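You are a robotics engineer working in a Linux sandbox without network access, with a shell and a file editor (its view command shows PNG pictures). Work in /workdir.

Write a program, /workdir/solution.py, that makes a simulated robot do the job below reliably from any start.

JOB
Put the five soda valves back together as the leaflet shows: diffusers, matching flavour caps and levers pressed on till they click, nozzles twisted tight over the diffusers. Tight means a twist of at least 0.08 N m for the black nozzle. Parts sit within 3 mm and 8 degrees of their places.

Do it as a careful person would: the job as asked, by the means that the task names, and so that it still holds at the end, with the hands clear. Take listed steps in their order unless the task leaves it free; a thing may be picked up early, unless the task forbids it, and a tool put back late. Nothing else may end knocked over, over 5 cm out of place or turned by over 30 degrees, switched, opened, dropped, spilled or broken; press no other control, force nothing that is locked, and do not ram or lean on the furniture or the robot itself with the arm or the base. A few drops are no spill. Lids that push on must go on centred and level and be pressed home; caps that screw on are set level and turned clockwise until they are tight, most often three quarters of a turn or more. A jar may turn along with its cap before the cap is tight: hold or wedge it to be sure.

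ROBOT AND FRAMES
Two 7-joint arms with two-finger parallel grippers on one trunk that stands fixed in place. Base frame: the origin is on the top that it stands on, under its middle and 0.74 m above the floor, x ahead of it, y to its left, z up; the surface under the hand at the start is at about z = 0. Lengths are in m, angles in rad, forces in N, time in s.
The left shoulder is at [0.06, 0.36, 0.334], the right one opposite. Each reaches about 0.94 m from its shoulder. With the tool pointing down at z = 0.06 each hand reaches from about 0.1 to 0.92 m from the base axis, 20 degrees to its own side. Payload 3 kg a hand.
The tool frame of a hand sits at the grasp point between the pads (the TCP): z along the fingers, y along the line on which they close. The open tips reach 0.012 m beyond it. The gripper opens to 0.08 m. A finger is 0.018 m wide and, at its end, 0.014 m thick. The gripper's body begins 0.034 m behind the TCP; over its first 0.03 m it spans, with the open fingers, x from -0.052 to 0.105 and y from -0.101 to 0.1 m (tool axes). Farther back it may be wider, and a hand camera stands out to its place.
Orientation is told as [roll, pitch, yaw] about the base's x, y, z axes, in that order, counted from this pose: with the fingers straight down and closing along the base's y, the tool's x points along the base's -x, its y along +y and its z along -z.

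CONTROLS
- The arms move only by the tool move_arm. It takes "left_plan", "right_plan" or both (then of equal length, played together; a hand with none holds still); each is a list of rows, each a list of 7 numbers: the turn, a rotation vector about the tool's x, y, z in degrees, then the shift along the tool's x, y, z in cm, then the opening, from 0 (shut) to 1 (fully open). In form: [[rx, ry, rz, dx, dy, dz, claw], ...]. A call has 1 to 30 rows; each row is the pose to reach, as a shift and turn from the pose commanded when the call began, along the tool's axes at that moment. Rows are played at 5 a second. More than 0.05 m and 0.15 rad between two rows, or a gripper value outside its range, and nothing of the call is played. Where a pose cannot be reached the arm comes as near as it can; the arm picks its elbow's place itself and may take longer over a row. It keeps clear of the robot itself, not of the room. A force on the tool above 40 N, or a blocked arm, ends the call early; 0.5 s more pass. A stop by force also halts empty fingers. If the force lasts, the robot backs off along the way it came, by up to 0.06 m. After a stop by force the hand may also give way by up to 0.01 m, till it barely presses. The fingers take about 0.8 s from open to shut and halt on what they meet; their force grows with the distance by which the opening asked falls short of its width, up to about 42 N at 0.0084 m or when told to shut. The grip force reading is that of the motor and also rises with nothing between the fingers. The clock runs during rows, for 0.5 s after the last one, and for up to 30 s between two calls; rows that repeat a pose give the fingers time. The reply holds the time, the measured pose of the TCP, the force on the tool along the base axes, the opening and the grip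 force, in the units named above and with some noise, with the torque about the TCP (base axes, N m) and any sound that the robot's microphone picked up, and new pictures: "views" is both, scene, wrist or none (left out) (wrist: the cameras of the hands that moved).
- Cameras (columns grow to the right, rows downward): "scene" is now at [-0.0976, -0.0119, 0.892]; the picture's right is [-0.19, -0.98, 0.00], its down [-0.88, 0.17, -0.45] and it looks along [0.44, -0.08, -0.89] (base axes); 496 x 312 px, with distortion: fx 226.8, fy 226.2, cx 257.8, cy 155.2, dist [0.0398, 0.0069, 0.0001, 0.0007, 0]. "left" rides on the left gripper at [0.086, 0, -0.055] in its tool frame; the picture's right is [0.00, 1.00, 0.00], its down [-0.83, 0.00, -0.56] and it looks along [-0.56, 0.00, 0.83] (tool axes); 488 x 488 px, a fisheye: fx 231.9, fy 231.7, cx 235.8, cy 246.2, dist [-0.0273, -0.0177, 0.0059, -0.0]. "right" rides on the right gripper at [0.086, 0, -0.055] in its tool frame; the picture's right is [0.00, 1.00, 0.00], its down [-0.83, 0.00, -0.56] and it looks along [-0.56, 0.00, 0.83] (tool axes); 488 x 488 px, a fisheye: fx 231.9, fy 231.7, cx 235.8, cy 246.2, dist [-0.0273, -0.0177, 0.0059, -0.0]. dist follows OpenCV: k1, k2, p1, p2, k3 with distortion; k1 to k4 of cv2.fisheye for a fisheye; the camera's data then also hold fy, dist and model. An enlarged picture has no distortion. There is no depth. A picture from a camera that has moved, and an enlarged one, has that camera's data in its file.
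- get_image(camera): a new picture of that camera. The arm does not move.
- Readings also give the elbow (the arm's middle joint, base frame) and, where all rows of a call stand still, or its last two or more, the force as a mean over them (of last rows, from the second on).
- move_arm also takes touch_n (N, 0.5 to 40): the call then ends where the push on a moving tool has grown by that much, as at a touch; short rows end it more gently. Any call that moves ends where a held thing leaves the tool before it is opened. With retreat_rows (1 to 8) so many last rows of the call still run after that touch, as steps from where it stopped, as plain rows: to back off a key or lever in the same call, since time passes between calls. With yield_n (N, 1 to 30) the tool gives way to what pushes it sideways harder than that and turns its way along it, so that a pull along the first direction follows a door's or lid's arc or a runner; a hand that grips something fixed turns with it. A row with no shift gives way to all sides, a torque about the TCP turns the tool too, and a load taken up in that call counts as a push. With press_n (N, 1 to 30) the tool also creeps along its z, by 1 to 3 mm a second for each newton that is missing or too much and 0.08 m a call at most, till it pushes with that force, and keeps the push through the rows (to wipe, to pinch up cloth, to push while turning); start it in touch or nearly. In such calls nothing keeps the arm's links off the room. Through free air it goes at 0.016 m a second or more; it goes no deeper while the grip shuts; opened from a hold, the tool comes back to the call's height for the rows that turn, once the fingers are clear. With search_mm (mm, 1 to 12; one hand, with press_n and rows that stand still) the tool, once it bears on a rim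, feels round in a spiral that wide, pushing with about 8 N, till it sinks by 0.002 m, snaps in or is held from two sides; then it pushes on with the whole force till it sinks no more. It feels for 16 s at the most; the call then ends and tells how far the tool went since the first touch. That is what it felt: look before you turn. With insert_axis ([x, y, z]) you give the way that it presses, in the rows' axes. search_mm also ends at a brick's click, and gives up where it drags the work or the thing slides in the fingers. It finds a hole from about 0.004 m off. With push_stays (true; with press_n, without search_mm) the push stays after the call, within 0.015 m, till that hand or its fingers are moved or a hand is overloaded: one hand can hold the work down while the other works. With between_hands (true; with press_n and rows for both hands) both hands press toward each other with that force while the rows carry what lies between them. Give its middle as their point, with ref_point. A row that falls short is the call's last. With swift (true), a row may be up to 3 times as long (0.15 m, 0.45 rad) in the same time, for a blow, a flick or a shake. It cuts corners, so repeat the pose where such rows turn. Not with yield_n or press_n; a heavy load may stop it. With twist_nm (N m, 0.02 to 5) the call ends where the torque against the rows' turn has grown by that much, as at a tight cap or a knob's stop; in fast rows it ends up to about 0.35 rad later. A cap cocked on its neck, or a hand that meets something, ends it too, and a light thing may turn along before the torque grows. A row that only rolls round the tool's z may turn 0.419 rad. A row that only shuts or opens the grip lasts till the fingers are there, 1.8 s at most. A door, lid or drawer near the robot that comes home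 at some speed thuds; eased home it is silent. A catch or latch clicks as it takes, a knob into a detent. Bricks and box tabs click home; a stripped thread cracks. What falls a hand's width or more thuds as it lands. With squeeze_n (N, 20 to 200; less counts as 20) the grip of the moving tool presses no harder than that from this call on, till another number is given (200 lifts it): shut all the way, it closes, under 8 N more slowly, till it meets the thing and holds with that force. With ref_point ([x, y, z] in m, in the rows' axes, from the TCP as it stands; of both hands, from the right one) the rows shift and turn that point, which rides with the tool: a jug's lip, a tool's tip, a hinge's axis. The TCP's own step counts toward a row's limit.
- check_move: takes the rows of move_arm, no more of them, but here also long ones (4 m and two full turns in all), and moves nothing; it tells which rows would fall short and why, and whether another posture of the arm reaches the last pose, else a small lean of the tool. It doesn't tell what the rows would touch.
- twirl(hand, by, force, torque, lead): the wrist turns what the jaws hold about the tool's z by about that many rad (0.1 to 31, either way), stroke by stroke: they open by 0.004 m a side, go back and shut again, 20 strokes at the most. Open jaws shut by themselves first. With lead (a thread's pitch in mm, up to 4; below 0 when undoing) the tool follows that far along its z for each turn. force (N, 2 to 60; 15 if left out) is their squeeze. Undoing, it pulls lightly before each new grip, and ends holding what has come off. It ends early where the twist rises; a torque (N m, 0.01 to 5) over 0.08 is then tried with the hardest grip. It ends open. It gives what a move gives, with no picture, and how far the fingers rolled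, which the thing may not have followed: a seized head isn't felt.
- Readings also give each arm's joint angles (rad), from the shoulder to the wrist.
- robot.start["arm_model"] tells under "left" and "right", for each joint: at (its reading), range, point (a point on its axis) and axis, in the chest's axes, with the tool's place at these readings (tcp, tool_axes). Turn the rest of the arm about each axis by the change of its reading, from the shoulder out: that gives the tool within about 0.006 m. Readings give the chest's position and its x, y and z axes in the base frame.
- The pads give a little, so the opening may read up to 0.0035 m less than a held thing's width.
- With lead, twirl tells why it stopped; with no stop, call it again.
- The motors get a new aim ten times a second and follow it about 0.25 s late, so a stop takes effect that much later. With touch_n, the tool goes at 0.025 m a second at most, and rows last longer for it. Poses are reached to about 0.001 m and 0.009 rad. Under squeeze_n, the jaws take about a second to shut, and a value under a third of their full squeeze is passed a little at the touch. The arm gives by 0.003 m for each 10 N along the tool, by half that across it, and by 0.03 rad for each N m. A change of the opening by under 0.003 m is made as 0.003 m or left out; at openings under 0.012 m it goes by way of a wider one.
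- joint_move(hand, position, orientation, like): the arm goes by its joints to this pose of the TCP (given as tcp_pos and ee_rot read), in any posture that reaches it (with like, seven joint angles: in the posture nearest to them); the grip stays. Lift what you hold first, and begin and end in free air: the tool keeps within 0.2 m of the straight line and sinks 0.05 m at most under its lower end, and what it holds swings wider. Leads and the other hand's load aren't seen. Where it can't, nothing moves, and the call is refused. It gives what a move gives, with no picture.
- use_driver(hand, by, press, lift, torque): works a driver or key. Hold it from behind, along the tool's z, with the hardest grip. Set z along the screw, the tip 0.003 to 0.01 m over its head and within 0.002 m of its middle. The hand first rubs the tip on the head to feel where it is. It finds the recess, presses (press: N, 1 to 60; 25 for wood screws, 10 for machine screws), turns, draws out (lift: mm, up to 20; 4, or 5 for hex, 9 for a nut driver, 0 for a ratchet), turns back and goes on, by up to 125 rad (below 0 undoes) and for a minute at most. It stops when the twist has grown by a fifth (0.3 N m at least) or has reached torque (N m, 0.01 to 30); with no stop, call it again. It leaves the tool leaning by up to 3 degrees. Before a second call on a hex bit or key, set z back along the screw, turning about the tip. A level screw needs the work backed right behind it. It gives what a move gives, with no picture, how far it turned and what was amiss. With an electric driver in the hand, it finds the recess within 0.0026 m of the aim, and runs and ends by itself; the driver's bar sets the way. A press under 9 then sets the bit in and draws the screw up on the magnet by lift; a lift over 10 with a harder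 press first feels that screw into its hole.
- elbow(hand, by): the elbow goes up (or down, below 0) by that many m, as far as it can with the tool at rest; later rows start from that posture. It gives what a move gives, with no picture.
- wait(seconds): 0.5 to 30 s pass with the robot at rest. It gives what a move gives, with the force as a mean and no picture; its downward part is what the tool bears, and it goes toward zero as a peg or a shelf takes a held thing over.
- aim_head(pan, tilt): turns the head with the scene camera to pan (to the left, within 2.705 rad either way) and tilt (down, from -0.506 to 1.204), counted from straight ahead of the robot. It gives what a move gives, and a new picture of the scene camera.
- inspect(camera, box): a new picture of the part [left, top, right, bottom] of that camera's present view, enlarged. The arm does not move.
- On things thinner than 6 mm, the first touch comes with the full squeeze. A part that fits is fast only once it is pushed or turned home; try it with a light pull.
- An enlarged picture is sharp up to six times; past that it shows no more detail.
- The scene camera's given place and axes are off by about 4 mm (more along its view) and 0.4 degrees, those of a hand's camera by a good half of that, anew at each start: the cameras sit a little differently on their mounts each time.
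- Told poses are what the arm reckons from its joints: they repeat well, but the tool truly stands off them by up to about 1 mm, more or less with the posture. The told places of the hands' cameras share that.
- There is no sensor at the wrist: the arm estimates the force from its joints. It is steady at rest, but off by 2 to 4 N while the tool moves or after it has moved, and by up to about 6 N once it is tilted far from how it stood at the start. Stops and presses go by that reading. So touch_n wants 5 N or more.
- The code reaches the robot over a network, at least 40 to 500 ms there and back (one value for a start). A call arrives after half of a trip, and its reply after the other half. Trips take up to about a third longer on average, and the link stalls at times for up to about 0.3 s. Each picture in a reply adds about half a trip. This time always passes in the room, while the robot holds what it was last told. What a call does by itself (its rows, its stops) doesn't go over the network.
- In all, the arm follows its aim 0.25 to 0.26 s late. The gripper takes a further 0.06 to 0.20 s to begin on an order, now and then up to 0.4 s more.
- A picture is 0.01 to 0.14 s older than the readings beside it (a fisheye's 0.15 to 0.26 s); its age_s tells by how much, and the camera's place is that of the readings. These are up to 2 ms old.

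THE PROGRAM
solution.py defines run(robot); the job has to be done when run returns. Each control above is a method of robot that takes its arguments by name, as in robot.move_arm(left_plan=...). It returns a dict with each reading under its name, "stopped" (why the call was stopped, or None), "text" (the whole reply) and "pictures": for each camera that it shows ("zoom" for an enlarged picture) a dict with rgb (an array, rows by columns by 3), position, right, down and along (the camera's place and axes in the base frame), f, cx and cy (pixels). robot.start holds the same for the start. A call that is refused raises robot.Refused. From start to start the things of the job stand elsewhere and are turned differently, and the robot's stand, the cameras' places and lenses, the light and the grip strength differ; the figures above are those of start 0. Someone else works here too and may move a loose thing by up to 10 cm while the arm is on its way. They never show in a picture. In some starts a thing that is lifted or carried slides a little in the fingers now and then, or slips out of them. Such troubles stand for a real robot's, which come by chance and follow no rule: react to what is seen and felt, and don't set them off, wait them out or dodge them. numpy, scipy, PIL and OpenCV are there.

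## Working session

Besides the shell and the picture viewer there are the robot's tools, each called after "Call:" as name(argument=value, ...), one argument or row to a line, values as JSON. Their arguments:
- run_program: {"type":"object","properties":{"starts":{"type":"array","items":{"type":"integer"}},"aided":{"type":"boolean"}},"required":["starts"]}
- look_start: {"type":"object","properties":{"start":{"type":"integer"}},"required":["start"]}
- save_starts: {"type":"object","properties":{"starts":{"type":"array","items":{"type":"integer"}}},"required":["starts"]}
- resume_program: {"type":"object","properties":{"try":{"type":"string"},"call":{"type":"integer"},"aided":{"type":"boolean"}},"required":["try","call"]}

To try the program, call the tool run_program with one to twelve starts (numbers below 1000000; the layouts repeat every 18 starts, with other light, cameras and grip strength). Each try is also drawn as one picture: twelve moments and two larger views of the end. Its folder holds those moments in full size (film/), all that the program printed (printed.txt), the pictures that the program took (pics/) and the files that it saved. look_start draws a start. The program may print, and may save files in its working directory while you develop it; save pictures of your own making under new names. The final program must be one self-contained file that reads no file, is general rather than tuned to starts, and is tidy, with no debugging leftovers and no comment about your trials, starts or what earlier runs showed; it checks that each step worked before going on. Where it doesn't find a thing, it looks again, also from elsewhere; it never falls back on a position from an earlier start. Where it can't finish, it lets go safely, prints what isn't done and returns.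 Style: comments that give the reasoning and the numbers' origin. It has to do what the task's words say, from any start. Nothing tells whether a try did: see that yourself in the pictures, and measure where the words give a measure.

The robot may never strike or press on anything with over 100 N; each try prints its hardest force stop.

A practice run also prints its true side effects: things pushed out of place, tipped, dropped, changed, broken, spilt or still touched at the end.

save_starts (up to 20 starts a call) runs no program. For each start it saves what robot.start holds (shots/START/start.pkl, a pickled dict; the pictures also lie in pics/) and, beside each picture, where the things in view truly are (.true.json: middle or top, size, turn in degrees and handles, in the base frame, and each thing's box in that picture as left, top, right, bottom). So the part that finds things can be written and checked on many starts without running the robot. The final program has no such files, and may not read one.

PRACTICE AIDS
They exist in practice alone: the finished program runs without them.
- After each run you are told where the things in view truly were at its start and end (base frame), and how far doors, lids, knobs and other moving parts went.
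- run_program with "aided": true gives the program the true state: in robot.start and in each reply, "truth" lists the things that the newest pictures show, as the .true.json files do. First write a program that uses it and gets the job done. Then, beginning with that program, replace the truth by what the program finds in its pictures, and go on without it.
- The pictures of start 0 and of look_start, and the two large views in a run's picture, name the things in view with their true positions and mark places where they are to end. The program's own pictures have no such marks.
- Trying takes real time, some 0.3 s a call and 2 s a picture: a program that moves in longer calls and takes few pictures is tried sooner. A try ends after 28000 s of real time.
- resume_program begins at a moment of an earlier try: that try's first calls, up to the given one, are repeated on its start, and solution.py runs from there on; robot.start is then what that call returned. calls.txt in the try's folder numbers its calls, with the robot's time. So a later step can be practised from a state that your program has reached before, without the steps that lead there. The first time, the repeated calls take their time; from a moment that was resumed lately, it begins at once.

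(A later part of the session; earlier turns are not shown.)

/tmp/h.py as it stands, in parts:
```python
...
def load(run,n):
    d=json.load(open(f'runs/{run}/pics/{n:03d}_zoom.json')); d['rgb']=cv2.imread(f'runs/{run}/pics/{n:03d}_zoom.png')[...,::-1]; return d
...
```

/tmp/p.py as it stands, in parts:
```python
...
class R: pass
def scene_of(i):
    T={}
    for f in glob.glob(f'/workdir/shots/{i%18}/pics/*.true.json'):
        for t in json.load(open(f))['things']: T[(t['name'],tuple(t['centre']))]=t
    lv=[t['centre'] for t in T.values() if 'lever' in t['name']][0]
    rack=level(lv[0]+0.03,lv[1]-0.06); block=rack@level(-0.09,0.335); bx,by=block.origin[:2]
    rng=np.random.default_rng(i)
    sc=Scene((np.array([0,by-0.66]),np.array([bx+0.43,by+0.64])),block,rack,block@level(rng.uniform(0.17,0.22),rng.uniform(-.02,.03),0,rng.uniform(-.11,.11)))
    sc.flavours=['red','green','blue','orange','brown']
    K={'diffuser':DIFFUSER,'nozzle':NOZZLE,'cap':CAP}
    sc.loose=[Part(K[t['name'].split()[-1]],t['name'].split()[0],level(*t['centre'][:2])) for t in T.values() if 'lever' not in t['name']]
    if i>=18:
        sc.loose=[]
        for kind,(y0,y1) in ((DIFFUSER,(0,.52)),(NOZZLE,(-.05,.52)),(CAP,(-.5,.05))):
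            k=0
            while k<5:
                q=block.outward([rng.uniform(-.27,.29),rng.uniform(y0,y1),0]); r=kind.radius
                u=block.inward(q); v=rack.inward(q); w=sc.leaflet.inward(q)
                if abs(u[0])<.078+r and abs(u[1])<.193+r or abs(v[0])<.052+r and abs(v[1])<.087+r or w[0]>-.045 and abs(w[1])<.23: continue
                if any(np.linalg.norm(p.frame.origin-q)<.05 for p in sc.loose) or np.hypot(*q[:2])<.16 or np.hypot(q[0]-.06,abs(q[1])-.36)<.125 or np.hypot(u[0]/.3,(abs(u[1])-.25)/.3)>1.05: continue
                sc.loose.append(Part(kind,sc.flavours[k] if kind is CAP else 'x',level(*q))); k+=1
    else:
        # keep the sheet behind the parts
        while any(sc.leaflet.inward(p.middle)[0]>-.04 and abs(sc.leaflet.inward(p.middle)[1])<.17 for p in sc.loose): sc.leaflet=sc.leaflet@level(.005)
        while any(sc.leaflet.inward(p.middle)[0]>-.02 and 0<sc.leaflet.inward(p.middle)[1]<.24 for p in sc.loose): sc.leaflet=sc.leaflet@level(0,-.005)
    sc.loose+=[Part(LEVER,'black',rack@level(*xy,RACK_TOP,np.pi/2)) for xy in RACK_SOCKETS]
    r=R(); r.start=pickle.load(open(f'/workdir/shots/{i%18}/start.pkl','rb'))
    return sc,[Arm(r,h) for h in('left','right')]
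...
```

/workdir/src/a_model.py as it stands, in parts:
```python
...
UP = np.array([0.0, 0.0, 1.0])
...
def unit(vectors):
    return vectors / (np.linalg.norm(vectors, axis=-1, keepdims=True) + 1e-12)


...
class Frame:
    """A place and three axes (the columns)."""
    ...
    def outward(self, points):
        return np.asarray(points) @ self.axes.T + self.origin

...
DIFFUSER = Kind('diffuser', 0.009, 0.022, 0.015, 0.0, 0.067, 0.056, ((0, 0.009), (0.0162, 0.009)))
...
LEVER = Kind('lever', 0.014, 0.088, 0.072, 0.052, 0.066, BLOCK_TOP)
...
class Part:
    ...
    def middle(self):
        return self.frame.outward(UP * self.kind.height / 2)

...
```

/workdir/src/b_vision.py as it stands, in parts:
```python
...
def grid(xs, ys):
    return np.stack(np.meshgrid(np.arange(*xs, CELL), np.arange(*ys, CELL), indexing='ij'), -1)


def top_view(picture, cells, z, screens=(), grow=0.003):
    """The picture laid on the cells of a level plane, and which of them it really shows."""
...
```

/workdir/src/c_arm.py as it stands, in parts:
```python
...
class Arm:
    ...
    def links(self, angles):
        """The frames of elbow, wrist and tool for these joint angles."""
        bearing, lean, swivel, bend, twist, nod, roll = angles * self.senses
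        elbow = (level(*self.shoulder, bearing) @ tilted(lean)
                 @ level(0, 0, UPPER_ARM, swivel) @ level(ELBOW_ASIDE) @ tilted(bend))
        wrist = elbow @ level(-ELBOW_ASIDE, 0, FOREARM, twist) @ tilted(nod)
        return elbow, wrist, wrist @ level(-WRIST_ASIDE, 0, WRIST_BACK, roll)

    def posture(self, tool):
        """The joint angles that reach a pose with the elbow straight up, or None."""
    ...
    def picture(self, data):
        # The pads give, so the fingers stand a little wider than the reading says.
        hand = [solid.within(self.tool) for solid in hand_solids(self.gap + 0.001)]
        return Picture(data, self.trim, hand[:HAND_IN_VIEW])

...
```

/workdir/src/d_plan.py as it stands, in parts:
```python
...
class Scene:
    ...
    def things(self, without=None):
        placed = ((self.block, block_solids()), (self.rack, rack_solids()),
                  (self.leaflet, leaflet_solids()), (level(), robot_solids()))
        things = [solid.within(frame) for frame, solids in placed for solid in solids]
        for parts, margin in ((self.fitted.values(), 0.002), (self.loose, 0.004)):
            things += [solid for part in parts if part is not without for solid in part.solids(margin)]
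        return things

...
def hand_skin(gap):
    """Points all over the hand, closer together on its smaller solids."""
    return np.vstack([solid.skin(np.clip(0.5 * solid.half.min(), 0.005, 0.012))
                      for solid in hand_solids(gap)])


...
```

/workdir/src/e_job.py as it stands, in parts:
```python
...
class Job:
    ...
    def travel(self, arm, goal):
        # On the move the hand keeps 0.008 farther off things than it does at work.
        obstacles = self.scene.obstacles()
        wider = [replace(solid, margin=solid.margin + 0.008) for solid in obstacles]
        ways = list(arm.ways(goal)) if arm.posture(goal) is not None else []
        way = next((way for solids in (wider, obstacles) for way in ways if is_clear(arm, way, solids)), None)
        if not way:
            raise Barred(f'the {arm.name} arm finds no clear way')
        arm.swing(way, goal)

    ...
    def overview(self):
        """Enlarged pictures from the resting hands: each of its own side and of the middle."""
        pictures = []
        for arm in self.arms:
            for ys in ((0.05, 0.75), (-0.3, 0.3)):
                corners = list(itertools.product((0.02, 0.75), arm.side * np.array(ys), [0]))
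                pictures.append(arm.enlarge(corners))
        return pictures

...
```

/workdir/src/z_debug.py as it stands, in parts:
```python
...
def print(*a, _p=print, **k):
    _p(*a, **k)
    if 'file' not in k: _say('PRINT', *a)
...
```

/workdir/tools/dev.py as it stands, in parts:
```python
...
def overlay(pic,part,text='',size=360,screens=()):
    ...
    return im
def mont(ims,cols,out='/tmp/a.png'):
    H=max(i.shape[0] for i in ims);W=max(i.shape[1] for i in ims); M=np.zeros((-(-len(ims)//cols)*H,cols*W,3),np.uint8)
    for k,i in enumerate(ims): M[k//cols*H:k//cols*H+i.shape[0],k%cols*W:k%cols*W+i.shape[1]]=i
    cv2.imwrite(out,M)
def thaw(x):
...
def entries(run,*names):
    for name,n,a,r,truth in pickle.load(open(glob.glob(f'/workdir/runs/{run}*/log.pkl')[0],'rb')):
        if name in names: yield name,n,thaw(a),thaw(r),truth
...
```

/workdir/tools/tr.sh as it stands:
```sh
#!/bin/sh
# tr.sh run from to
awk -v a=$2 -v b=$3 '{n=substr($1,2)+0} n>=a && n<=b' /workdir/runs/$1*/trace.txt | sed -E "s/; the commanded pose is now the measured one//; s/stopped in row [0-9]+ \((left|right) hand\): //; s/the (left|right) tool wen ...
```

```bash
cd /workdir && cat > /tmp/q.py <<'E'
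exec(open('/tmp/p.py').read().split("def sim")[0])
import re,collections
sc,arms=scene_of(10); arm=arms[0]
D=pickle.load(open('runs/017_start10/probe.pkl','rb'))
C=collections.Counter((c,re.sub(r'\[.*?\]|[\d.]+','',t)[30:190]) for c,o,a,t in D)
for k,v in sorted(C.items()): print(v,k)
im=np.full((900,1500,3),255,np.uint8)
for c,o,a,t in D:
    tool=Frame(o,a); el,wr,_=arm.links(arm.posture(tool)); k={(0.06,0.36):0,(0,0):1,(0.06,-0.36):2}[c]
    hand=np.linalg.norm(tool.outward(hand_skin(0.04))[:,:2]-c,axis=1).min()
    balls=np.vstack([tool.outward(np.outer([-0.16,-0.21,-0.26],UP)),np.linspace(wr.origin,el.origin,8)[:1 if k==0 else 8]])
    b=np.linalg.norm(balls[:,:2]-c,axis=1).min()
    col=(0,160,0) if 'short' not in t else (0,0,255) if 'no clear' in t and 'body' in t else (255,0,255) if 'body' in t else (200,200,0)
    cv2.circle(im,(k*500+int(hand*1600),450-int(b*1100)),3,col,-1)
    cv2.circle(im,(k*500+250-int((o[1]-c[1])*800),780-int((o[0]-c[0])*800)),3,col,-1)
for k in range(3):
    for v in np.arange(0,.41,.05):
        cv2.line(im,(k*500,450-int(v*1100)),(k*500+480,450-int(v*1100)),(200,200,200)); cv2.putText(im,'%.2f'%v,(k*500,450-int(v*1100)),0,.4,0)
        if v<.31: cv2.line(im,(k*500+int(v*1600),0),(k*500+int(v*1600),450),(200,200,200)); cv2.putText(im,'%.2f'%v,(k*500+int(v*1600),465),0,.4,0)
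    cv2.circle(im,(k*500+250,780),40,0)
cv2.imwrite('/tmp/a.png',im)
E
python3 /tmp/q.py
```

```text
274 ((0, 0), '')
2 ((0, 0), 'w  (row : joint  at its end ( is at the shoulder); short by  m and  rad; another posture of the arm reaches the last pose)')
1 ((0, 0), 'w  (row : joint  at its end ( is at the shoulder); short by  m and  rad; no clear posture reaches the last pose from here; it does with the tool turned by  rad ')
1 ((0, 0), 'w  (row : joint ,  at its end ( is at the shoulder); short by  m and  rad; another posture of the arm reaches the last pose)')
38 ((0, 0), "w  (row : the arm would meet the robot's body; short by  m and  rad; another posture of the arm reaches the last pose)")
14 ((0, 0), "w  (row : the arm would meet the robot's body; short by  m and  rad; no clear posture reaches the last pose from here; it does with the tool turned by  rad abou")
238 ((0.06, -0.36), '')
1 ((0.06, -0.36), 'w  (row : joint  at its end ( is at the shoulder); short by  m and  rad; another posture of the arm reaches the last pose)')
1 ((0.06, -0.36), 'w  (row : joint ,  at its end ( is at the shoulder); short by  m and  rad; no clear posture reaches the last pose from here; it does with the tool turned by  ra')
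8 ((0.06, -0.36), 'w  (row : the arm would meet the other arm; short by  m and  rad; another posture of the arm reaches the last pose)')
4 ((0.06, -0.36), 'w  (row : the arm would meet the other arm; short by  m and  rad; no clear posture reaches the last pose from here; it does with the tool turned by  rad about t')
46 ((0.06, -0.36), "w  (row : the arm would meet the robot's body; short by  m and  rad; another posture of the arm reaches the last pose)")
32 ((0.06, -0.36), "w  (row : the arm would meet the robot's body; short by  m and  rad; no clear posture reaches the last pose from here; it does with the tool turned by  rad abou")
243 ((0.06, 0.36), '')
36 ((0.06, 0.36), 'w  (row : joint  at its end ( is at the shoulder); short by  m and  rad; another posture of the arm reaches the last pose)')
5 ((0.06, 0.36), 'w  (row : joint  at its end ( is at the shoulder); short by  m and  rad; no clear posture reaches the last pose from here; it does with the tool turned by  rad ')
11 ((0.06, 0.36), 'w  (row : joint ,  at its end ( is at the shoulder); short by  m and  rad; another posture of the arm reaches the last pose)')
2 ((0.06, 0.36), 'w  (row : joint ,  at its end ( is at the shoulder); short by  m and  rad; no clear posture reaches the last pose from here; it does with the tool turned by  ra')
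16 ((0.06, 0.36), "w  (row : the arm would meet the robot's body; short by  m and  rad; another posture of the arm reaches the last pose)")
17 ((0.06, 0.36), "w  (row : the arm would meet the robot's body; short by  m and  rad; no clear posture reaches the last pose from here; it does with the tool turned by  rad abou")
```

View /tmp/a.png

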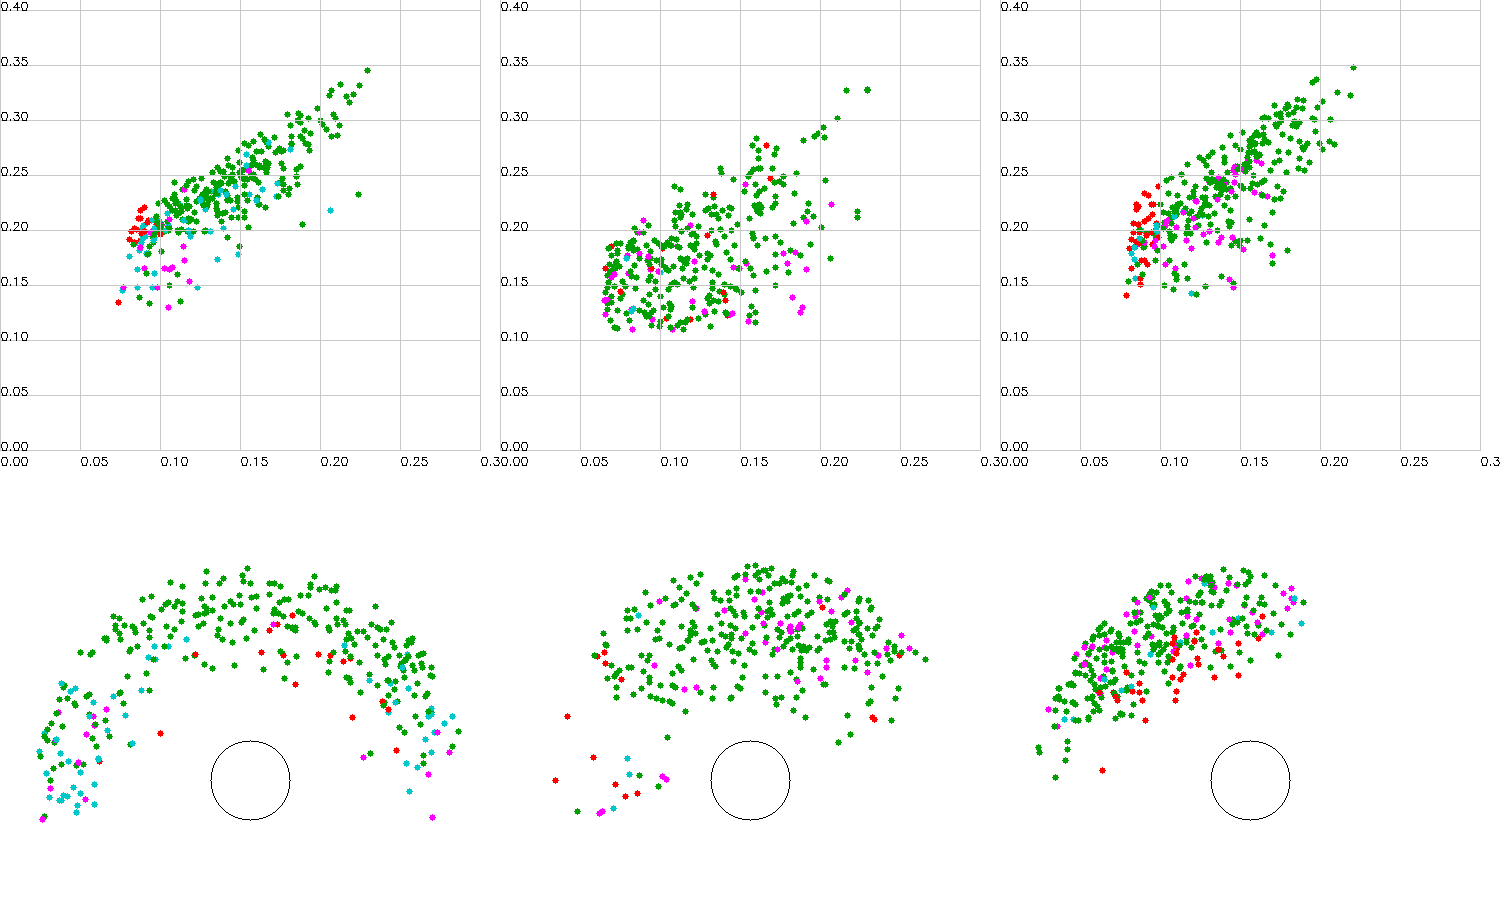

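```bash
cd /workdir && W=230 tools/tr.sh 016_start11 713 724| grep -v "find_\|locate"; grep -h "press_n\|\] plan\|fit_seated" runs/016_start15/trace.txt | awk '/plan black lever/{f=1} f' | sed -E 's/ j3 [-0-9.]+ el [0-9.]+//; s/ to \[.*\] / /; s/, / /g' | cut -c1-170 | head -42;  grep -h "\] plan" runs/016_start15/trace.txt | sed -n 5,9p | sed -E 's/ to \[.*\] / /'
```

```text
[713 1052s] . move_ r {'press_n': 16} [0.4175 0.0025 0.123] [0.002 0.007 1.569] [-0.2 -7.6 15.8] 0.0074 j3 0.026  
[714 1053s] . move_ r {'press_n': 22} [0.4175 0.0023 0.1221] [0.002 0.003 1.569] [-3.0 -11.9 22.9] 0.0074 j3 0.028 ['heard: snap'] 
[715 1055s] . move_ r {'press_n': 6} [0.4173 0.0022 0.1221] [0.002 0.002 1.569] [2.9 -6.0 3.9] 0.0074 j3 0.03  
[716 1057s] . move_ r  [0.4172 0.0019 0.1221] [0.002 -0.002 1.569] [0.5 -2.4 1.0] 0.0154 j3 0.031  
[717 1059s] . move_ r  [0.4164 0.003 0.1856] [0.002 -0.002 1.569] [1.8 -0.9 -1.2] 0.0154 j3 0.045  
[718 1059s] fit_seated black lever [0.4168 0.0025 0.0931] sup 0.94 moved [ 0.5 -0.  -0.8] axis [0. 0. 1.] vs truth [  -0.2 -203.5 -0.9] tilt 0 cup lever 0.2s
[719 1060s] . joint r  [0.4164 0.003 0.1854] [0.002 -0.002 1.571] [1.7 -0.9 -1.1] 0.0154 j3 0.045  
[720 1063s] . joint r  [0.3104 -0.36 0.6199] [0.0 0.386 0.0] [1.6 -0.7 -0.5] 0.0154 j3 -0.005  
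[721 1064s] PRINT calls 721 clock 1063.9 real 854
[575 876s] plan black lever [ 0.4256 -0.3032] right valve 1 grips 1 pitch 0 cost 0.08 0.2s
[593 899s]    . move_ r {'press_n': 6} [0.4174 -0.097 0.1234] [-0.007 0.007 1.573] [-0.3 0.7 8.3] 0.0075  
[594 901s]    . move_ r {'press_n': 16} [0.4173 -0.0976 0.1222] [-0.008 0.002 1.573] [-2.5 -2.0 15.9] 0.0075 ['heard: snap'] 
[595 902s]    . move_ r {'press_n': 6} [0.4171 -0.0976 0.1222] [-0.007 0.002 1.573] [1.5 -0.7 6.0] 0.0075  
[598 905s] fit_seated black lever [ 0.4169 -0.0975  0.0951] sup 0.85 moved [0.2 0.  1.1] axis [0. 0. 1.] vs truth [-0.1  0.5  1.1] tilt 0 cup lever 0.1s
[598 905s] plan black lever [ 0.4848 -0.3348] right valve 4 grips 1 pitch 0 cost 0.08 0.2s
[620 933s]    . move_ r {'press_n': 6} [0.418 0.1058 0.1235] [0.004 0.003 1.569] [-0.3 -1.1 6.0] 0.0075  
[621 935s]    . move_ r {'press_n': 16} [0.4184 0.1065 0.1231] [0.006 0.003 1.569] [-1.1 -5.3 15.9] 0.0075  
[622 936s]    . move_ r {'press_n': 22} [0.4181 0.1064 0.1221] [0.004 0.0 1.569] [-3.7 -5.0 22.2] 0.0075 ['heard: snap'] 
[623 938s]    . move_ r {'press_n': 6} [0.4177 0.1061 0.1221] [0.005 -0.003 1.569] [-1.6 -1.2 5.8] 0.0075  
[626 941s] fit_seated black lever [0.4171 0.1062 0.0938] sup 0.86 moved [ 0.6  0.  -0.2] axis [0. 0. 1.] vs truth [  0.1 204.2  -0.2] tilt 0 cup lever 0.1s
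[626 941s] plan black lever [ 0.424  -0.3632] right valve 2 grips 1 pitch 0 cost 0.09 0.1s
[645 966s]    . move_ r {'press_n': 6} [0.4171 -0.0295 0.1232] [-0.005 0.0 1.575] [0.2 1.2 5.5] 0.0075  
[646 968s]    . move_ r {'press_n': 16} [0.4173 -0.0295 0.1221] [-0.003 -0.002 1.573] [-2.2 -1.6 14.3] 0.0075 ['heard: snap'] 
[647 969s]    . move_ r {'press_n': 6} [0.4172 -0.0295 0.1221] [-0.003 -0.002 1.573] [-0.1 -0.8 7.4] 0.0075  
[650 972s] fit_seated black lever [ 0.4167 -0.0296  0.0933] sup 0.91 moved [ 0.1  0.  -0.8] axis [0. 0. 1.] vs truth [-0.3 68.4 -0.7] tilt 0 cup lever 0.2s
[650 972s] plan black lever [ 0.4832 -0.3948] right valve 3 grips 1 pitch 0 cost 0.08 0.0s
[671 1000s]    . move_ r {'press_n': 6} [0.4171 0.0389 0.1232] [-0.002 -0.005 1.572] [0.6 0.0 6.5] 0.0075  
[672 1001s]    . move_ r {'press_n': 16} [0.4171 0.0391 0.1221] [-0.005 -0.004 1.573] [-0.5 -2.6 16.0] 0.0075 ['heard: snap'] 
[673 1002s]    . move_ r {'press_n': 6} [0.417 0.039 0.1221] [-0.005 -0.005 1.573] [2.1 0.8 6.5] 0.0075  
[676 1006s] fit_seated black lever [0.4165 0.0384 0.094 ] sup 0.80 moved [ 0. -0. -0.] axis [0. 0. 1.] vs truth [ -0.5 136.4   0. ] tilt 0 cup lever 0.1s
[676 1006s] plan black lever [ 0.4224 -0.4232] right valve 0 grips 1 pitch 0 cost 0.02 0.0s
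[694 1029s]    . move_ r {'press_n': 6} [0.4167 -0.1656 0.1241] [0.0 -0.007 1.573] [0.9 0.8 -1.9] 0.0075  
[695 1031s]    . move_ r {'press_n': 16} [0.4176 -0.1658 0.1218] [-0.002 -0.007 1.573] [-1.8 -4.0 16.5] 0.0075 ['heard: snap'] 
[696 1032s]    . move_ r {'press_n': 6} [0.4174 -0.166 0.1218] [-0.002 -0.01 1.572] [0.9 -3.8 7.2] 0.0075  
[699 1035s] fit_seated black lever [ 0.417  -0.1653  0.0937] sup 0.88 moved [ 0.4  0.  -0.5] axis [0. 0. 1.] vs truth [ -0.  -67.3  -0.3] tilt 0 cup lever 0.1s
[182 223s] plan white diffuser [0.184 0.384] right valve 1 grips 1 pitch -8 cost 4.51 0.8s
[193 236s] plan white diffuser [0.184 0.382] right valve 1 grips 5 pitch -16 cost 2.44 1.4s
[210 258s] plan white diffuser [0.184 0.382] right valve 1 grips 4 pitch 40 cost 2.25 4.1s
[233 286s] plan white diffuser [0.226 0.446] left valve 1 grips 4 pitch 32 cost 1.69 3.2s
[260 327s] plan black nozzle [0.574 0.292] left valve 0 grips 16 pitch 0 cost 1.14 6.8s
```

```bash
cd /workdir && cat > /tmp/h.py <<'E'
exec(open('/workdir/tools/dev.py').read())
for run in sorted(glob.glob(f'/workdir/runs/{sys.argv[1]}*')):
    run=os.path.basename(run); o=[]; N=0
    for name,n,a,r,truth in pickle.load(open(f'/workdir/runs/{run}/log.pkl','rb')):
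        if name!='fit_held': continue
        part=thaw(a[1]); tool=thaw(a[2]); res=thaw(r)
        T=[t for t in truth or [] if t['name'].endswith(part.kind.name)]
        t=min(T,key=lambda t:np.linalg.norm(part.middle-t['centre']),default=None); N+=1
        d=(t['centre']-part.middle)@tool.axes*1000 if t else np.zeros(3)
        if np.linalg.norm(d)>30: d*=0; t=None
        m=(res[0].middle-part.middle)@tool.axes*1000
        if np.linalg.norm(d)>1.6 or np.linalg.norm(m)>1.2 or res[1]<0.5 or t and t['tilt']>2: o.append(f"{n} {part.kind.name[:3]} true{d.round(1)} tilt {t and t['tilt']} fit{m.round(1)} s{res[1]:.2f}")
    print(run,N,*o,sep='\n   ' if o else ' ')
E
python3 /tmp/h.py 016; python3 /tmp/h.py 015; grep -c search_mm runs/016*/trace.txt; grep -h twirl runs/016*/trace.txt | sed -E 's/.*el [0-9.]+//; s/[0-9]+\.[0-9]+/N/g' | sort | uniq -c | cut -c1-400
```

```text
016_start0
   4
   107 dif true[ 1.7  0.2 -0.4] tilt 0 fit[ 0.  -0.8 -0. ] s0.56
   131 dif true[ 1.3 -0.3 -0.1] tilt 0 fit[-0.  -0.3  0. ] s0.40
016_start11 20
016_start14 0
016_start15
   20
   87 dif true[ 1.7 -0.5  0.1] tilt 0 fit[-0.   0.3  0. ] s0.67
   553 cap true[-4.7  0.1 -2.2] tilt 3 fit[ 0.  -0.2  0. ] s0.38
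016_start17 9
016_start3
   14
   162 dif true[ 1.6 -0.2 -0.2] tilt 1 fit[-0.   0.7 -0. ] s0.63
016_start4
   14
   102 dif true[1.3 0.5 1.8] tilt 1 fit[ 0.  0. -0.] s0.60
   109 dif true[ 1.6 -0.2  1.7] tilt 5 fit[ 0.  -0.1  0. ] s0.59
   406 cap true[-0.2 -0.7  2.6] tilt 0 fit[0.  0.1 0. ] s0.54
016_start5 9
015_start1 4
015_start11 1
015_start13 1
015_start15 4
015_start17 4
015_start3 5
runs/016_start0/trace.txt:3
runs/016_start11/trace.txt:2
runs/016_start14/trace.txt:0
runs/016_start15/trace.txt:2
runs/016_start17/trace.txt:0
runs/016_start3/trace.txt:0
runs/016_start4/trace.txt:1
runs/016_start5/trace.txt:1
     15  ['fingers rolled: N', 'strokes: 3', 'stopped: the twist at the wrist rose to the torque asked for'] the twist at the wrist rose to the torque asked for
     13  ['fingers rolled: N', 'strokes: 4', 'stopped: the twist at the wrist rose to the torque asked for'] the twist at the wrist rose to the torque asked for
```

```bash
cd /workdir && W=200 tools/tr.sh 016_start15 536 566 | sed -E 's/ j3 [-0-9.]+//' | grep -v "joint"; echo; W=200 tools/tr.sh 016_start4 92 118 | sed -E 's/ j3 [-0-9.]+//' | grep -v joint
```

```text
[537 821s] . move_ r  [0.3098 -0.3601 0.62] [-0.002 0.384 -0.003] [0.7 1.8 0.9] 0.0377  
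[542 826s] fit_standing green cap [ 0.4993 -0.4622  0.0085] sup 0.91 moved [ 1.3 -2.2  0. ] axis [0. 0. 1.] vs truth [ 0.3  0.8 -0.5] tilt 0 green flavour cap 0.1s
[543 827s] . move_ r  [0.4992 -0.4622 0.0458] [-0.005 0.141 -0.875] [0.7 1.2 0.3] 0.0377  
[544 829s] . move_ r {'touch_n': 12} [0.4995 -0.4614 0.0152] [0.002 0.143 -0.867] [0.9 -0.1 -0.1] 0.0377  
[545 831s] . move_ r  [0.5031 -0.46 0.0159] [0.009 0.136 -0.867] [12.7 5.4 0.9] 0.0231  
[546 832s] . move_ r  [0.5025 -0.4659 0.0804] [0.002 0.143 -0.867] [1.4 -0.2 -1.3] 0.0231  
[552 839s] fit_block [ 0.08 -0.08  0.26] 0.1s
[553 839s] fit_held green cap [ 0.3093 -0.0945  0.1234] sup 0.38 moved [ 0.1  0.2 -0. ] axis [-0.  0.  1.] vs truth [ 4.3 -2.5 -1.6] tilt 3 green flavour cap 0.2s
[554 842s] . move_ r {'touch_n': 12} [0.3122 -0.0974 0.0991] [-0.006 0.136 2.529] [0.6 -0.1 -0.1] 0.0231  
[555 843s] . move_ r {'touch_n': 12} [0.3128 -0.0974 0.0777] [0.002 0.142 2.531] [0.6 0.0 -0.6] 0.0231  
[556 846s] . move_ r {'press_n': 6} [0.3123 -0.097 0.0736] [0.002 0.143 2.531] [1.0 -0.5 2.9] 0.0228  
[557 851s] . move_ r {'press_n': 10 'search_mm': 4} [0.3108 -0.0961 0.0676] [0.004 0.142 2.531] [1.2 -0.1 1.6] 0.0228 ['went: [-0.0018 0.001 -0.006]' 'it sank and bears again'] 
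[558 852s] . move_ r {'press_n': 16} [0.3114 -0.0959 0.0671] [0.0 0.142 2.531] [0.5 -3.4 15.7] 0.0228  
[559 854s] . move_ r {'press_n': 22} [0.3112 -0.0956 0.0668] [-0.002 0.142 2.529] [0.9 -4.5 21.6] 0.0228  
[560 855s] . move_ r {'press_n': 28} [0.3114 -0.0955 0.0648] [-0.005 0.14 2.529] [0.2 -4.4 23.5] 0.0228  
[561 856s] . move_ r {'press_n': 6} [0.3114 -0.0959 0.0651] [0.0 0.139 2.531] [0.6 -0.4 6.5] 0.0228  
[562 858s] . move_ r  [0.3112 -0.0959 0.0652] [0.003 0.141 2.531] [1.5 0.7 -0.8] 0.032  
[563 859s] . move_ r  [0.3071 -0.0935 0.1281] [0.002 0.141 2.531] [0.4 -0.2 -1.8] 0.032  
[564 859s] fit_seated green cap [ 0.313  -0.098 0.0661] sup 0.60 moved [-0.3 -0.5  7.4] axis [0. 0. 1.] vs truth [ 3.  -2. 3.1] tilt 26 green flavour cap 0.1s
[565 861s] . move_ r  [0.3072 -0.0934 0.128] [0.002 0.141 2.531] [0.4 0.0 -2.0] 0.0  

[93 110s] fit_standing white diffuser [ 0.4847 -0.0399  0.011 ] sup 0.81 moved [-1.3 -1.9  0. ] axis [0. 0. 1.] vs truth [1.7 0.1 0. ] tilt 0 white diffuser 0.1s
[94 111s] . move_ l  [0.4849 -0.0399 0.0453] [-0.007 0.0 -0.002] [1.9 -0.5 0.1] 0.0323  
[95 114s] . move_ l {'touch_n': 12} [0.4849 -0.0401 0.015] [0.003 0.0 0.007] [1.6 -0.7 -0.4] 0.0323  
[96 115s] . move_ l  [0.4849 -0.0401 0.015] [0.003 0.0 0.007] [1.6 -0.7 -0.5] 0.017  
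[97 116s] . move_ l  [0.4845 -0.0401 0.0798] [0.003 0.0 0.007] [0.9 0.6 -0.8] 0.017  
[101 120s] fit_block [-0.41 -0.02  0.23] 0.1s
[102 120s] fit_held white diffuser [ 0.3663 -0.2645  0.1318] sup 0.60 moved [-0.  0.  0.] axis [-0. -0.  1.] vs truth [ 1.3 -0.5  1.8] tilt 1 white diffuser 0.2s
[103 124s] . move_ l {'touch_n': 12} [0.3648 -0.2661 0.1045] [0.002 0.005 0.002] [-0.2 -1.7 -0.3] 0.017  
[104 126s] . move_ l {'touch_n': 12} [0.3656 -0.2667 0.086] [0.0 -0.003 0.002] [1.3 0.9 -0.6] 0.017  
[105 128s] . move_ l {'press_n': 6} [0.3661 -0.2672 0.0824] [0.0 -0.005 0.004] [2.2 3.3 6.3] 0.017  
[106 132s] . move_ l {'press_n': 10 'search_mm': 4} [0.3651 -0.2656 0.0818] [-0.016 -0.01 0.002] [1.7 -1.2 1.7] 0.017 ['went: [-0.0009 0.0015 -0.0007]' 'it sank and bears again'] 
[107 134s] . move_ l  [0.3648 -0.2647 0.1467] [-0.016 -0.01 0.002] [1.2 0.7 0.0] 0.017  
[108 134s] fit_block [-0.13  0.12  0.14] 0.1s
[109 134s] fit_held white diffuser [ 0.3646 -0.2648  0.1427] sup 0.59 moved [ 0.  -0.1  0. ] axis [-0.01  0.02  1.  ] vs truth [1.6 0.2 1.7] tilt 5 white diffuser 0.2s
[110 137s] . move_ l {'touch_n': 12} [0.3656 -0.2657 0.1043] [-0.004 0.0 0.002] [1.5 1.3 1.3] 0.017  
[111 138s] . move_ l {'touch_n': 12} [0.3659 -0.2669 0.0855] [0.005 -0.002 0.002] [-0.4 0.7 -0.8] 0.017  
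[112 140s] . move_ l {'touch_n': 12} [0.366 -0.2658 0.0854] [0.005 0.0 0.002] [0.1 0.9 -1.5] 0.017  
[113 142s] . move_ l {'press_n': 6} [0.3662 -0.2665 0.074] [0.002 0.0 0.0] [1.3 2.1 5.4] 0.017  
[114 144s] . move_ l {'press_n': 16} [0.3663 -0.2663 0.0727] [0.0 0.0 0.0] [-0.4 9.2 15.5] 0.017 ['heard: snap'] 
[115 145s] . move_ l {'press_n': 6} [0.3664 -0.2663 0.0727] [0.0 0.0 0.001] [1.9 4.2 5.7] 0.017  
[116 147s] . move_ l  [0.3665 -0.2663 0.0725] [0.0 0.002 0.0] [1.3 2.0 -0.4] 0.026  
[117 148s] . move_ l  [0.3656 -0.2653 0.1347] [0.0 0.002 0.0] [0.9 -0.9 0.5] 0.026  
[118 148s] fit_seated white diffuser [ 0.3655 -0.2661  0.0698] sup 0.66 moved [-0.  -0. 2.2] axis [0. 0. 1.] vs truth [ 0.5 -0.1  2.8] tilt 0 white diffuser 0.1s
[118 148s] plan white diffuser [ 0.16 -0.06] left valve 2 to [ 0.3653 -0.1288  0.056 ] grips 8 pitch 8 cost 1.66 1.4s
```

```bash
cd /workdir && cat tools/fits.py; cat > /tmp/s.py <<'E'
exec(open('/workdir/tools/dev.py').read())
D=[]
for run in sorted(glob.glob('/workdir/runs/01[456]*')):
    run=os.path.basename(run)
    for name,n,a,r,truth in pickle.load(open(f'/workdir/runs/{run}/log.pkl','rb')):
        if name=='fit_standing': D.append((run,n,a,r,truth))
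ims=[];E={}
for run,n,a,r,truth in D:
    a=thaw(a); p,s=thaw(r)
    T=[t for t in truth if t['name'].endswith(p.kind.name) and np.linalg.norm(p.middle-t['centre'])<.02]
    if not T or s<.5: continue
    v=unit((p.middle-a[0].eye)*[1,1,0]); d=p.middle-T[0]['centre']; e=np.array([d@v,d@np.cross(UP,v)])*1000
    E.setdefault(p.kind.name,[]).append(e)
    if p.kind is DIFFUSER and abs(e[0])>1.1: ims.append(overlay(a[0],p,f'{run} {n} {e.round(1)} {s:.2f}',300))
for k,v in E.items(): print(k,len(v),np.mean(v,0),np.std(v,0),np.abs(v).max(0))
mont(ims[:10],5)
E
python3 /tmp/s.py
```

```text
exec(open('/workdir/tools/dev.py').read())
# usage: fits.py run [filter expr]
ims=[]
for name,n,a,r,T in entries(sys.argv[1],'fit_standing','fit_held','fit_seated','fit_loose'):
    if len(sys.argv)>2 and not eval(sys.argv[2]): continue
    ims.append(overlay(a[0],r[0],f'{n} {name[4:]} {r[1]:.2f}',size=int(os.environ.get('S',300))))
mont(ims[:30],int(os.environ.get('C',5)))
diffuser 65 [0.5675 0.123 ] [0.6205 0.7228] [1.9297 1.6448]
nozzle 39 [0.2067 0.282 ] [0.6402 0.526 ] [2.0951 1.4131]
cap 25 [ 0.0474 -0.0457] [0.6766 0.6813] [1.5518 1.3132]
lever 7 [0.6947 0.1809] [0.8844 0.728 ] [2.2651 1.8738]
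```

View /tmp/a.png

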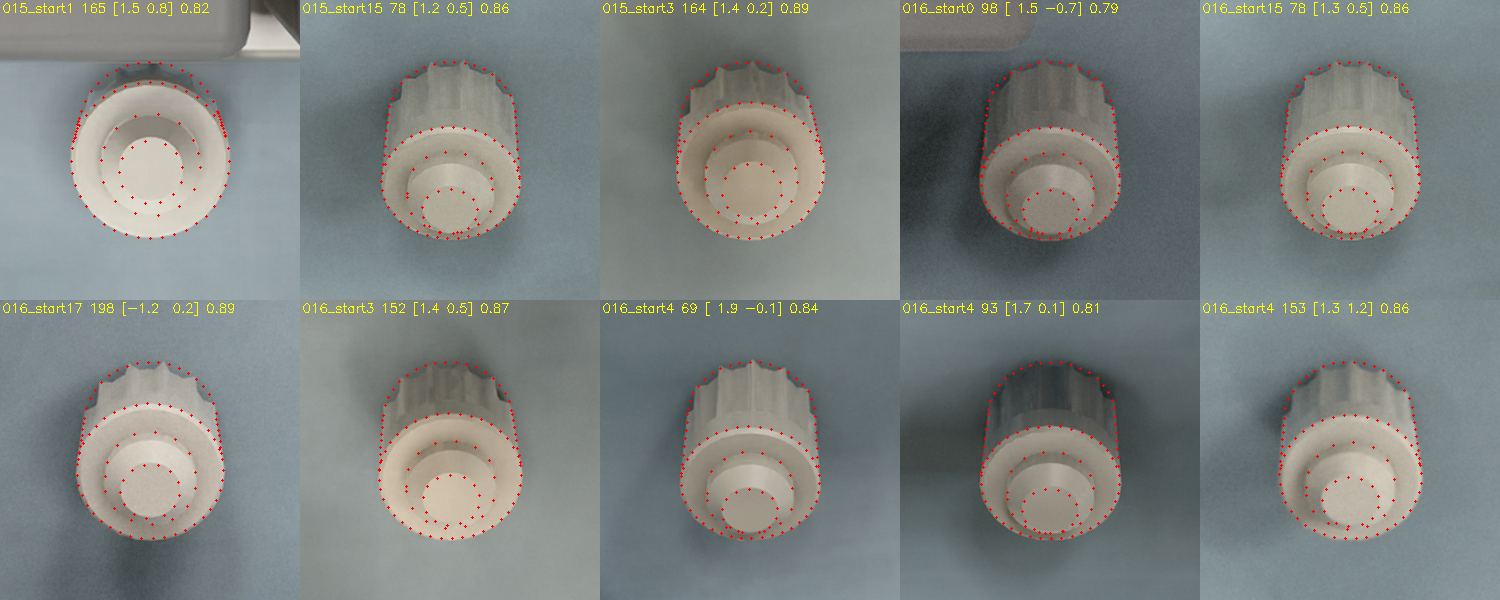

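```bash
cd /workdir && cat > /tmp/f.py <<'E'
exec(open('/workdir/tools/dev.py').read())
E=list(entries('016_start3','find_parts'))
for name,n,a,r,T in E: print(n,[p.middle[:2].round(3).tolist() for p in r if p.colour=='red'],len(r),end='; ')
name,n,a,r,T=E[-1]; cells=grid((0.23,0.40),(-0.32,-0.15)); ims=[]
for pic in a[0]:
    v,seen=top_view(pic,cells,0.015,a[2]); v=v*np.where(seen,1,.6)[...,None]
    ims.append(cv2.resize(v[::-1,::-1,::-1].astype(np.uint8),None,fx=4,fy=4))
mont(ims,4)
E
python3 /tmp/f.py
```

```text
13 [] 15; 72 [] 15; 192 [] 10; 335 [] 7; 378 [] 6; 390 [] 6; 402 [] 6; 417 [] 6; 574 [] 1; 
```

View /tmp/a.png

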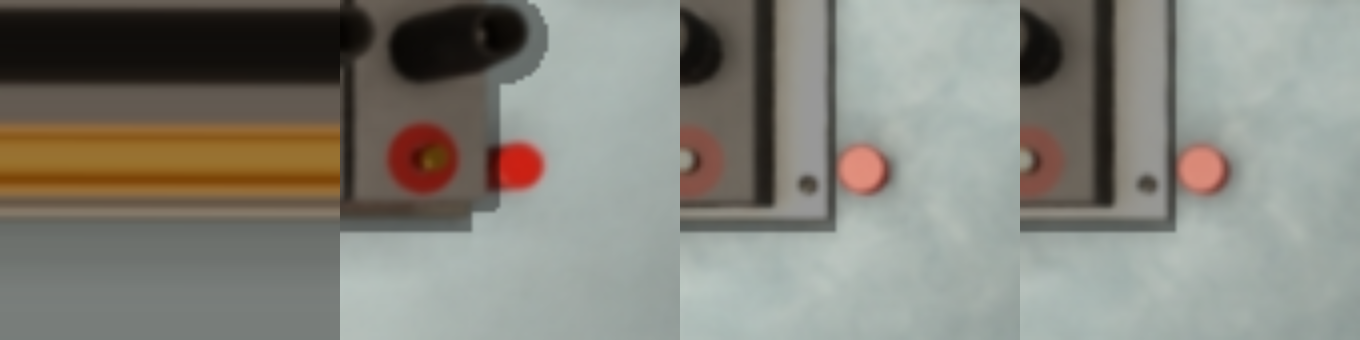

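Call:
save_starts(
  starts=[100,101,102,103,104,105,106,107,108,109,110,111,112,113,114,115,116,117,118,119],
)

```text
shots/100: start.pkl, pics/000_scene.true.json, pics/000_right.true.json, pics/000_left.true.json
shots/101: start.pkl, pics/000_scene.true.json, pics/000_right.true.json, pics/000_left.true.json
shots/102: start.pkl, pics/000_scene.true.json, pics/000_right.true.json, pics/000_left.true.json
shots/103: start.pkl, pics/000_scene.true.json, pics/000_right.true.json, pics/000_left.true.json
shots/104: start.pkl, pics/000_scene.true.json, pics/000_right.true.json, pics/000_left.true.json
shots/105: start.pkl, pics/000_scene.true.json, pics/000_right.true.json, pics/000_left.true.json
shots/106: start.pkl, pics/000_scene.true.json, pics/000_right.true.json, pics/000_left.true.json
shots/107: start.pkl, pics/000_scene.true.json, pics/000_right.true.json, pics/000_left.true.json
shots/108: start.pkl, pics/000_scene.true.json, pics/000_right.true.json, pics/000_left.true.json
shots/109: start.pkl, pics/000_scene.true.json, pics/000_right.true.json, pics/000_left.true.json
shots/110: start.pkl, pics/000_scene.true.json, pics/000_right.true.json, pics/000_left.true.json
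shots/111: start.pkl, pics/000_scene.true.json, pics/000_right.true.json, pics/000_left.true.json
shots/112: start.pkl, pics/000_scene.true.json, pics/000_right.true.json, pics/000_left.true.json
shots/113: start.pkl, pics/000_scene.true.json, pics/000_right.true.json, pics/000_left.true.json
shots/114: start.pkl, pics/000_scene.true.json, pics/000_right.true.json, pics/000_left.true.json
shots/115: start.pkl, pics/000_scene.true.json, pics/000_right.true.json, pics/000_left.true.json
shots/116: start.pkl, pics/000_scene.true.json, pics/000_right.true.json, pics/000_left.true.json
shots/117: start.pkl, pics/000_scene.true.json, pics/000_right.true.json, pics/000_left.true.json
shots/118: start.pkl, pics/000_scene.true.json, pics/000_right.true.json, pics/000_left.true.json
shots/119: start.pkl, pics/000_scene.true.json, pics/000_right.true.json, pics/000_left.true.json
```

Call:
save_starts(
  starts=[120,121,122,123,124,125,126,127,128,129,130,131,132,133,134,135,136,137,138,139],
)

```text
shots/120: start.pkl, pics/000_scene.true.json, pics/000_right.true.json, pics/000_left.true.json
shots/121: start.pkl, pics/000_scene.true.json, pics/000_right.true.json, pics/000_left.true.json
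shots/122: start.pkl, pics/000_scene.true.json, pics/000_right.true.json, pics/000_left.true.json
shots/123: start.pkl, pics/000_scene.true.json, pics/000_right.true.json, pics/000_left.true.json
shots/124: start.pkl, pics/000_scene.true.json, pics/000_right.true.json, pics/000_left.true.json
shots/125: start.pkl, pics/000_scene.true.json, pics/000_right.true.json, pics/000_left.true.json
shots/126: start.pkl, pics/000_scene.true.json, pics/000_right.true.json, pics/000_left.true.json
shots/127: start.pkl, pics/000_scene.true.json, pics/000_right.true.json, pics/000_left.true.json
shots/128: start.pkl, pics/000_scene.true.json, pics/000_right.true.json, pics/000_left.true.json
shots/129: start.pkl, pics/000_scene.true.json, pics/000_right.true.json, pics/000_left.true.json
shots/130: start.pkl, pics/000_scene.true.json, pics/000_right.true.json, pics/000_left.true.json
shots/131: start.pkl, pics/000_scene.true.json, pics/000_right.true.json, pics/000_left.true.json
shots/132: start.pkl, pics/000_scene.true.json, pics/000_right.true.json, pics/000_left.true.json
shots/133: start.pkl, pics/000_scene.true.json, pics/000_right.true.json, pics/000_left.true.json
shots/134: start.pkl, pics/000_scene.true.json, pics/000_right.true.json, pics/000_left.true.json
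shots/135: start.pkl, pics/000_scene.true.json, pics/000_right.true.json, pics/000_left.true.json
shots/136: start.pkl, pics/000_scene.true.json, pics/000_right.true.json, pics/000_left.true.json
shots/137: start.pkl, pics/000_scene.true.json, pics/000_right.true.json, pics/000_left.true.json
shots/138: start.pkl, pics/000_scene.true.json, pics/000_right.true.json, pics/000_left.true.json
shots/139: start.pkl, pics/000_scene.true.json, pics/000_right.true.json, pics/000_left.true.json
```

```bash
cd /workdir && cat > /tmp/c.py <<'E'
exec(open('/tmp/p.py').read().split("def sim")[0])
# full layouts from all saved starts
LAY={}
for d in glob.glob('/workdir/shots/*'):
    i=int(os.path.basename(d))
    for f in glob.glob(d+'/pics/*.true.json'):
        for t in json.load(open(f))['things']:
            L=LAY.setdefault(i%18,[])
            if not any(np.linalg.norm(np.subtract(t['centre'],c))<.01 for _,c in L): L.append((t['name'],np.array(t['centre'])))
print({k:sum('lever' not in n for n,c in v) for k,v in sorted(LAY.items())}); pickle.dump(LAY,open('/workdir/tools/lay.pkl','wb'))
S=[]
def take(pic,i,tag,sc):
    cells=grid(*zip(*sc.table)); v,seen=top_view(pic,cells,0.016,[s for s in sc.things()][:-1] if 0 else BARE)
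    if seen.sum()<100: return
    logs=np.log(v+6); b=(logs[...,2]-logs[...,0])[seen]; table=np.median(v[seen][b>=np.median(b)],axis=0)
    for n,c in LAY[i%18]:
        if 'lever' in n: continue
        r=np.linalg.norm(cells-c[:2],axis=-1)
        if seen[r<.012].all() and seen[(r<.04)&(r>.025)].mean()>.5: S.append((i,tag,n.split()[0],np.median(v[r<.005],0),np.median(v[(r<.04)&(r>.025)&seen],0),table))
for d in glob.glob('/workdir/shots/*'):
    i=int(os.path.basename(d)); sc,_=scene_of(i%18); sc.loose=[p for p in sc.loose if p.kind is LEVER]; BARE=sc.things()
    r=R(); r.start=pickle.load(open(d+'/start.pkl','rb'))
    for h in('left','right'): take(Arm(r,h).picture(r.start['pictures'][h]),i,h,sc)
for run in sorted(glob.glob('/workdir/runs/01[456]*')):
    i=int(run.split('start')[1]); sc,_=scene_of(i%18); name,n,a,r,T=next(entries(os.path.basename(run),'find_parts')); BARE=a[2]
    for pic in a[0]: take(pic,i,'survey',sc)
pickle.dump(S,open('/tmp/S.pkl','wb')); print(len(S))
E
python3 /tmp/c.py; cat > /tmp/c2.py <<'E'
import pickle,numpy as np,cv2
S=pickle.load(open('/tmp/S.pkl','rb')); im=np.full((700,1400,3),255,np.uint8)
col=dict(red=(0,0,255),green=(0,170,0),blue=(255,0,0),orange=(0,170,255),brown=(30,70,130),white=(200,200,0),black=(0,0,0))
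for i,tag,n,c,near,t in S:
    for k,ref in enumerate((t,near)):
        v=(c/ref)**2.2*np.exp(2.2*np.array([-.14,0,.12])); a,b=v[0]-v[1],v[2]-v[1]; r=np.hypot(a,b)**.5; h=np.arctan2(b,a)
        p=(int(k*700+220+r*np.cos(h)*230),int(300-r*np.sin(h)*230))
        cv2.circle(im,p,4 if tag=='survey' else 2,col[n],1 if tag=='survey' else -1)
for k in (0,1):
    for r in (.25,.5,.75,1): cv2.circle(im,(k*700+220,300),int(r*230),(200,200,200))
cv2.imwrite('/tmp/a.png',im)
E
python3 /tmp/c2.py
```

```text
{0: 15, 1: 15, 2: 15, 3: 14, 4: 15, 5: 15, 6: 15, 7: 15, 8: 15, 9: 15, 10: 15, 11: 15, 12: 15, 13: 15, 14: 15, 15: 15, 16: 15, 17: 15}
1270
```

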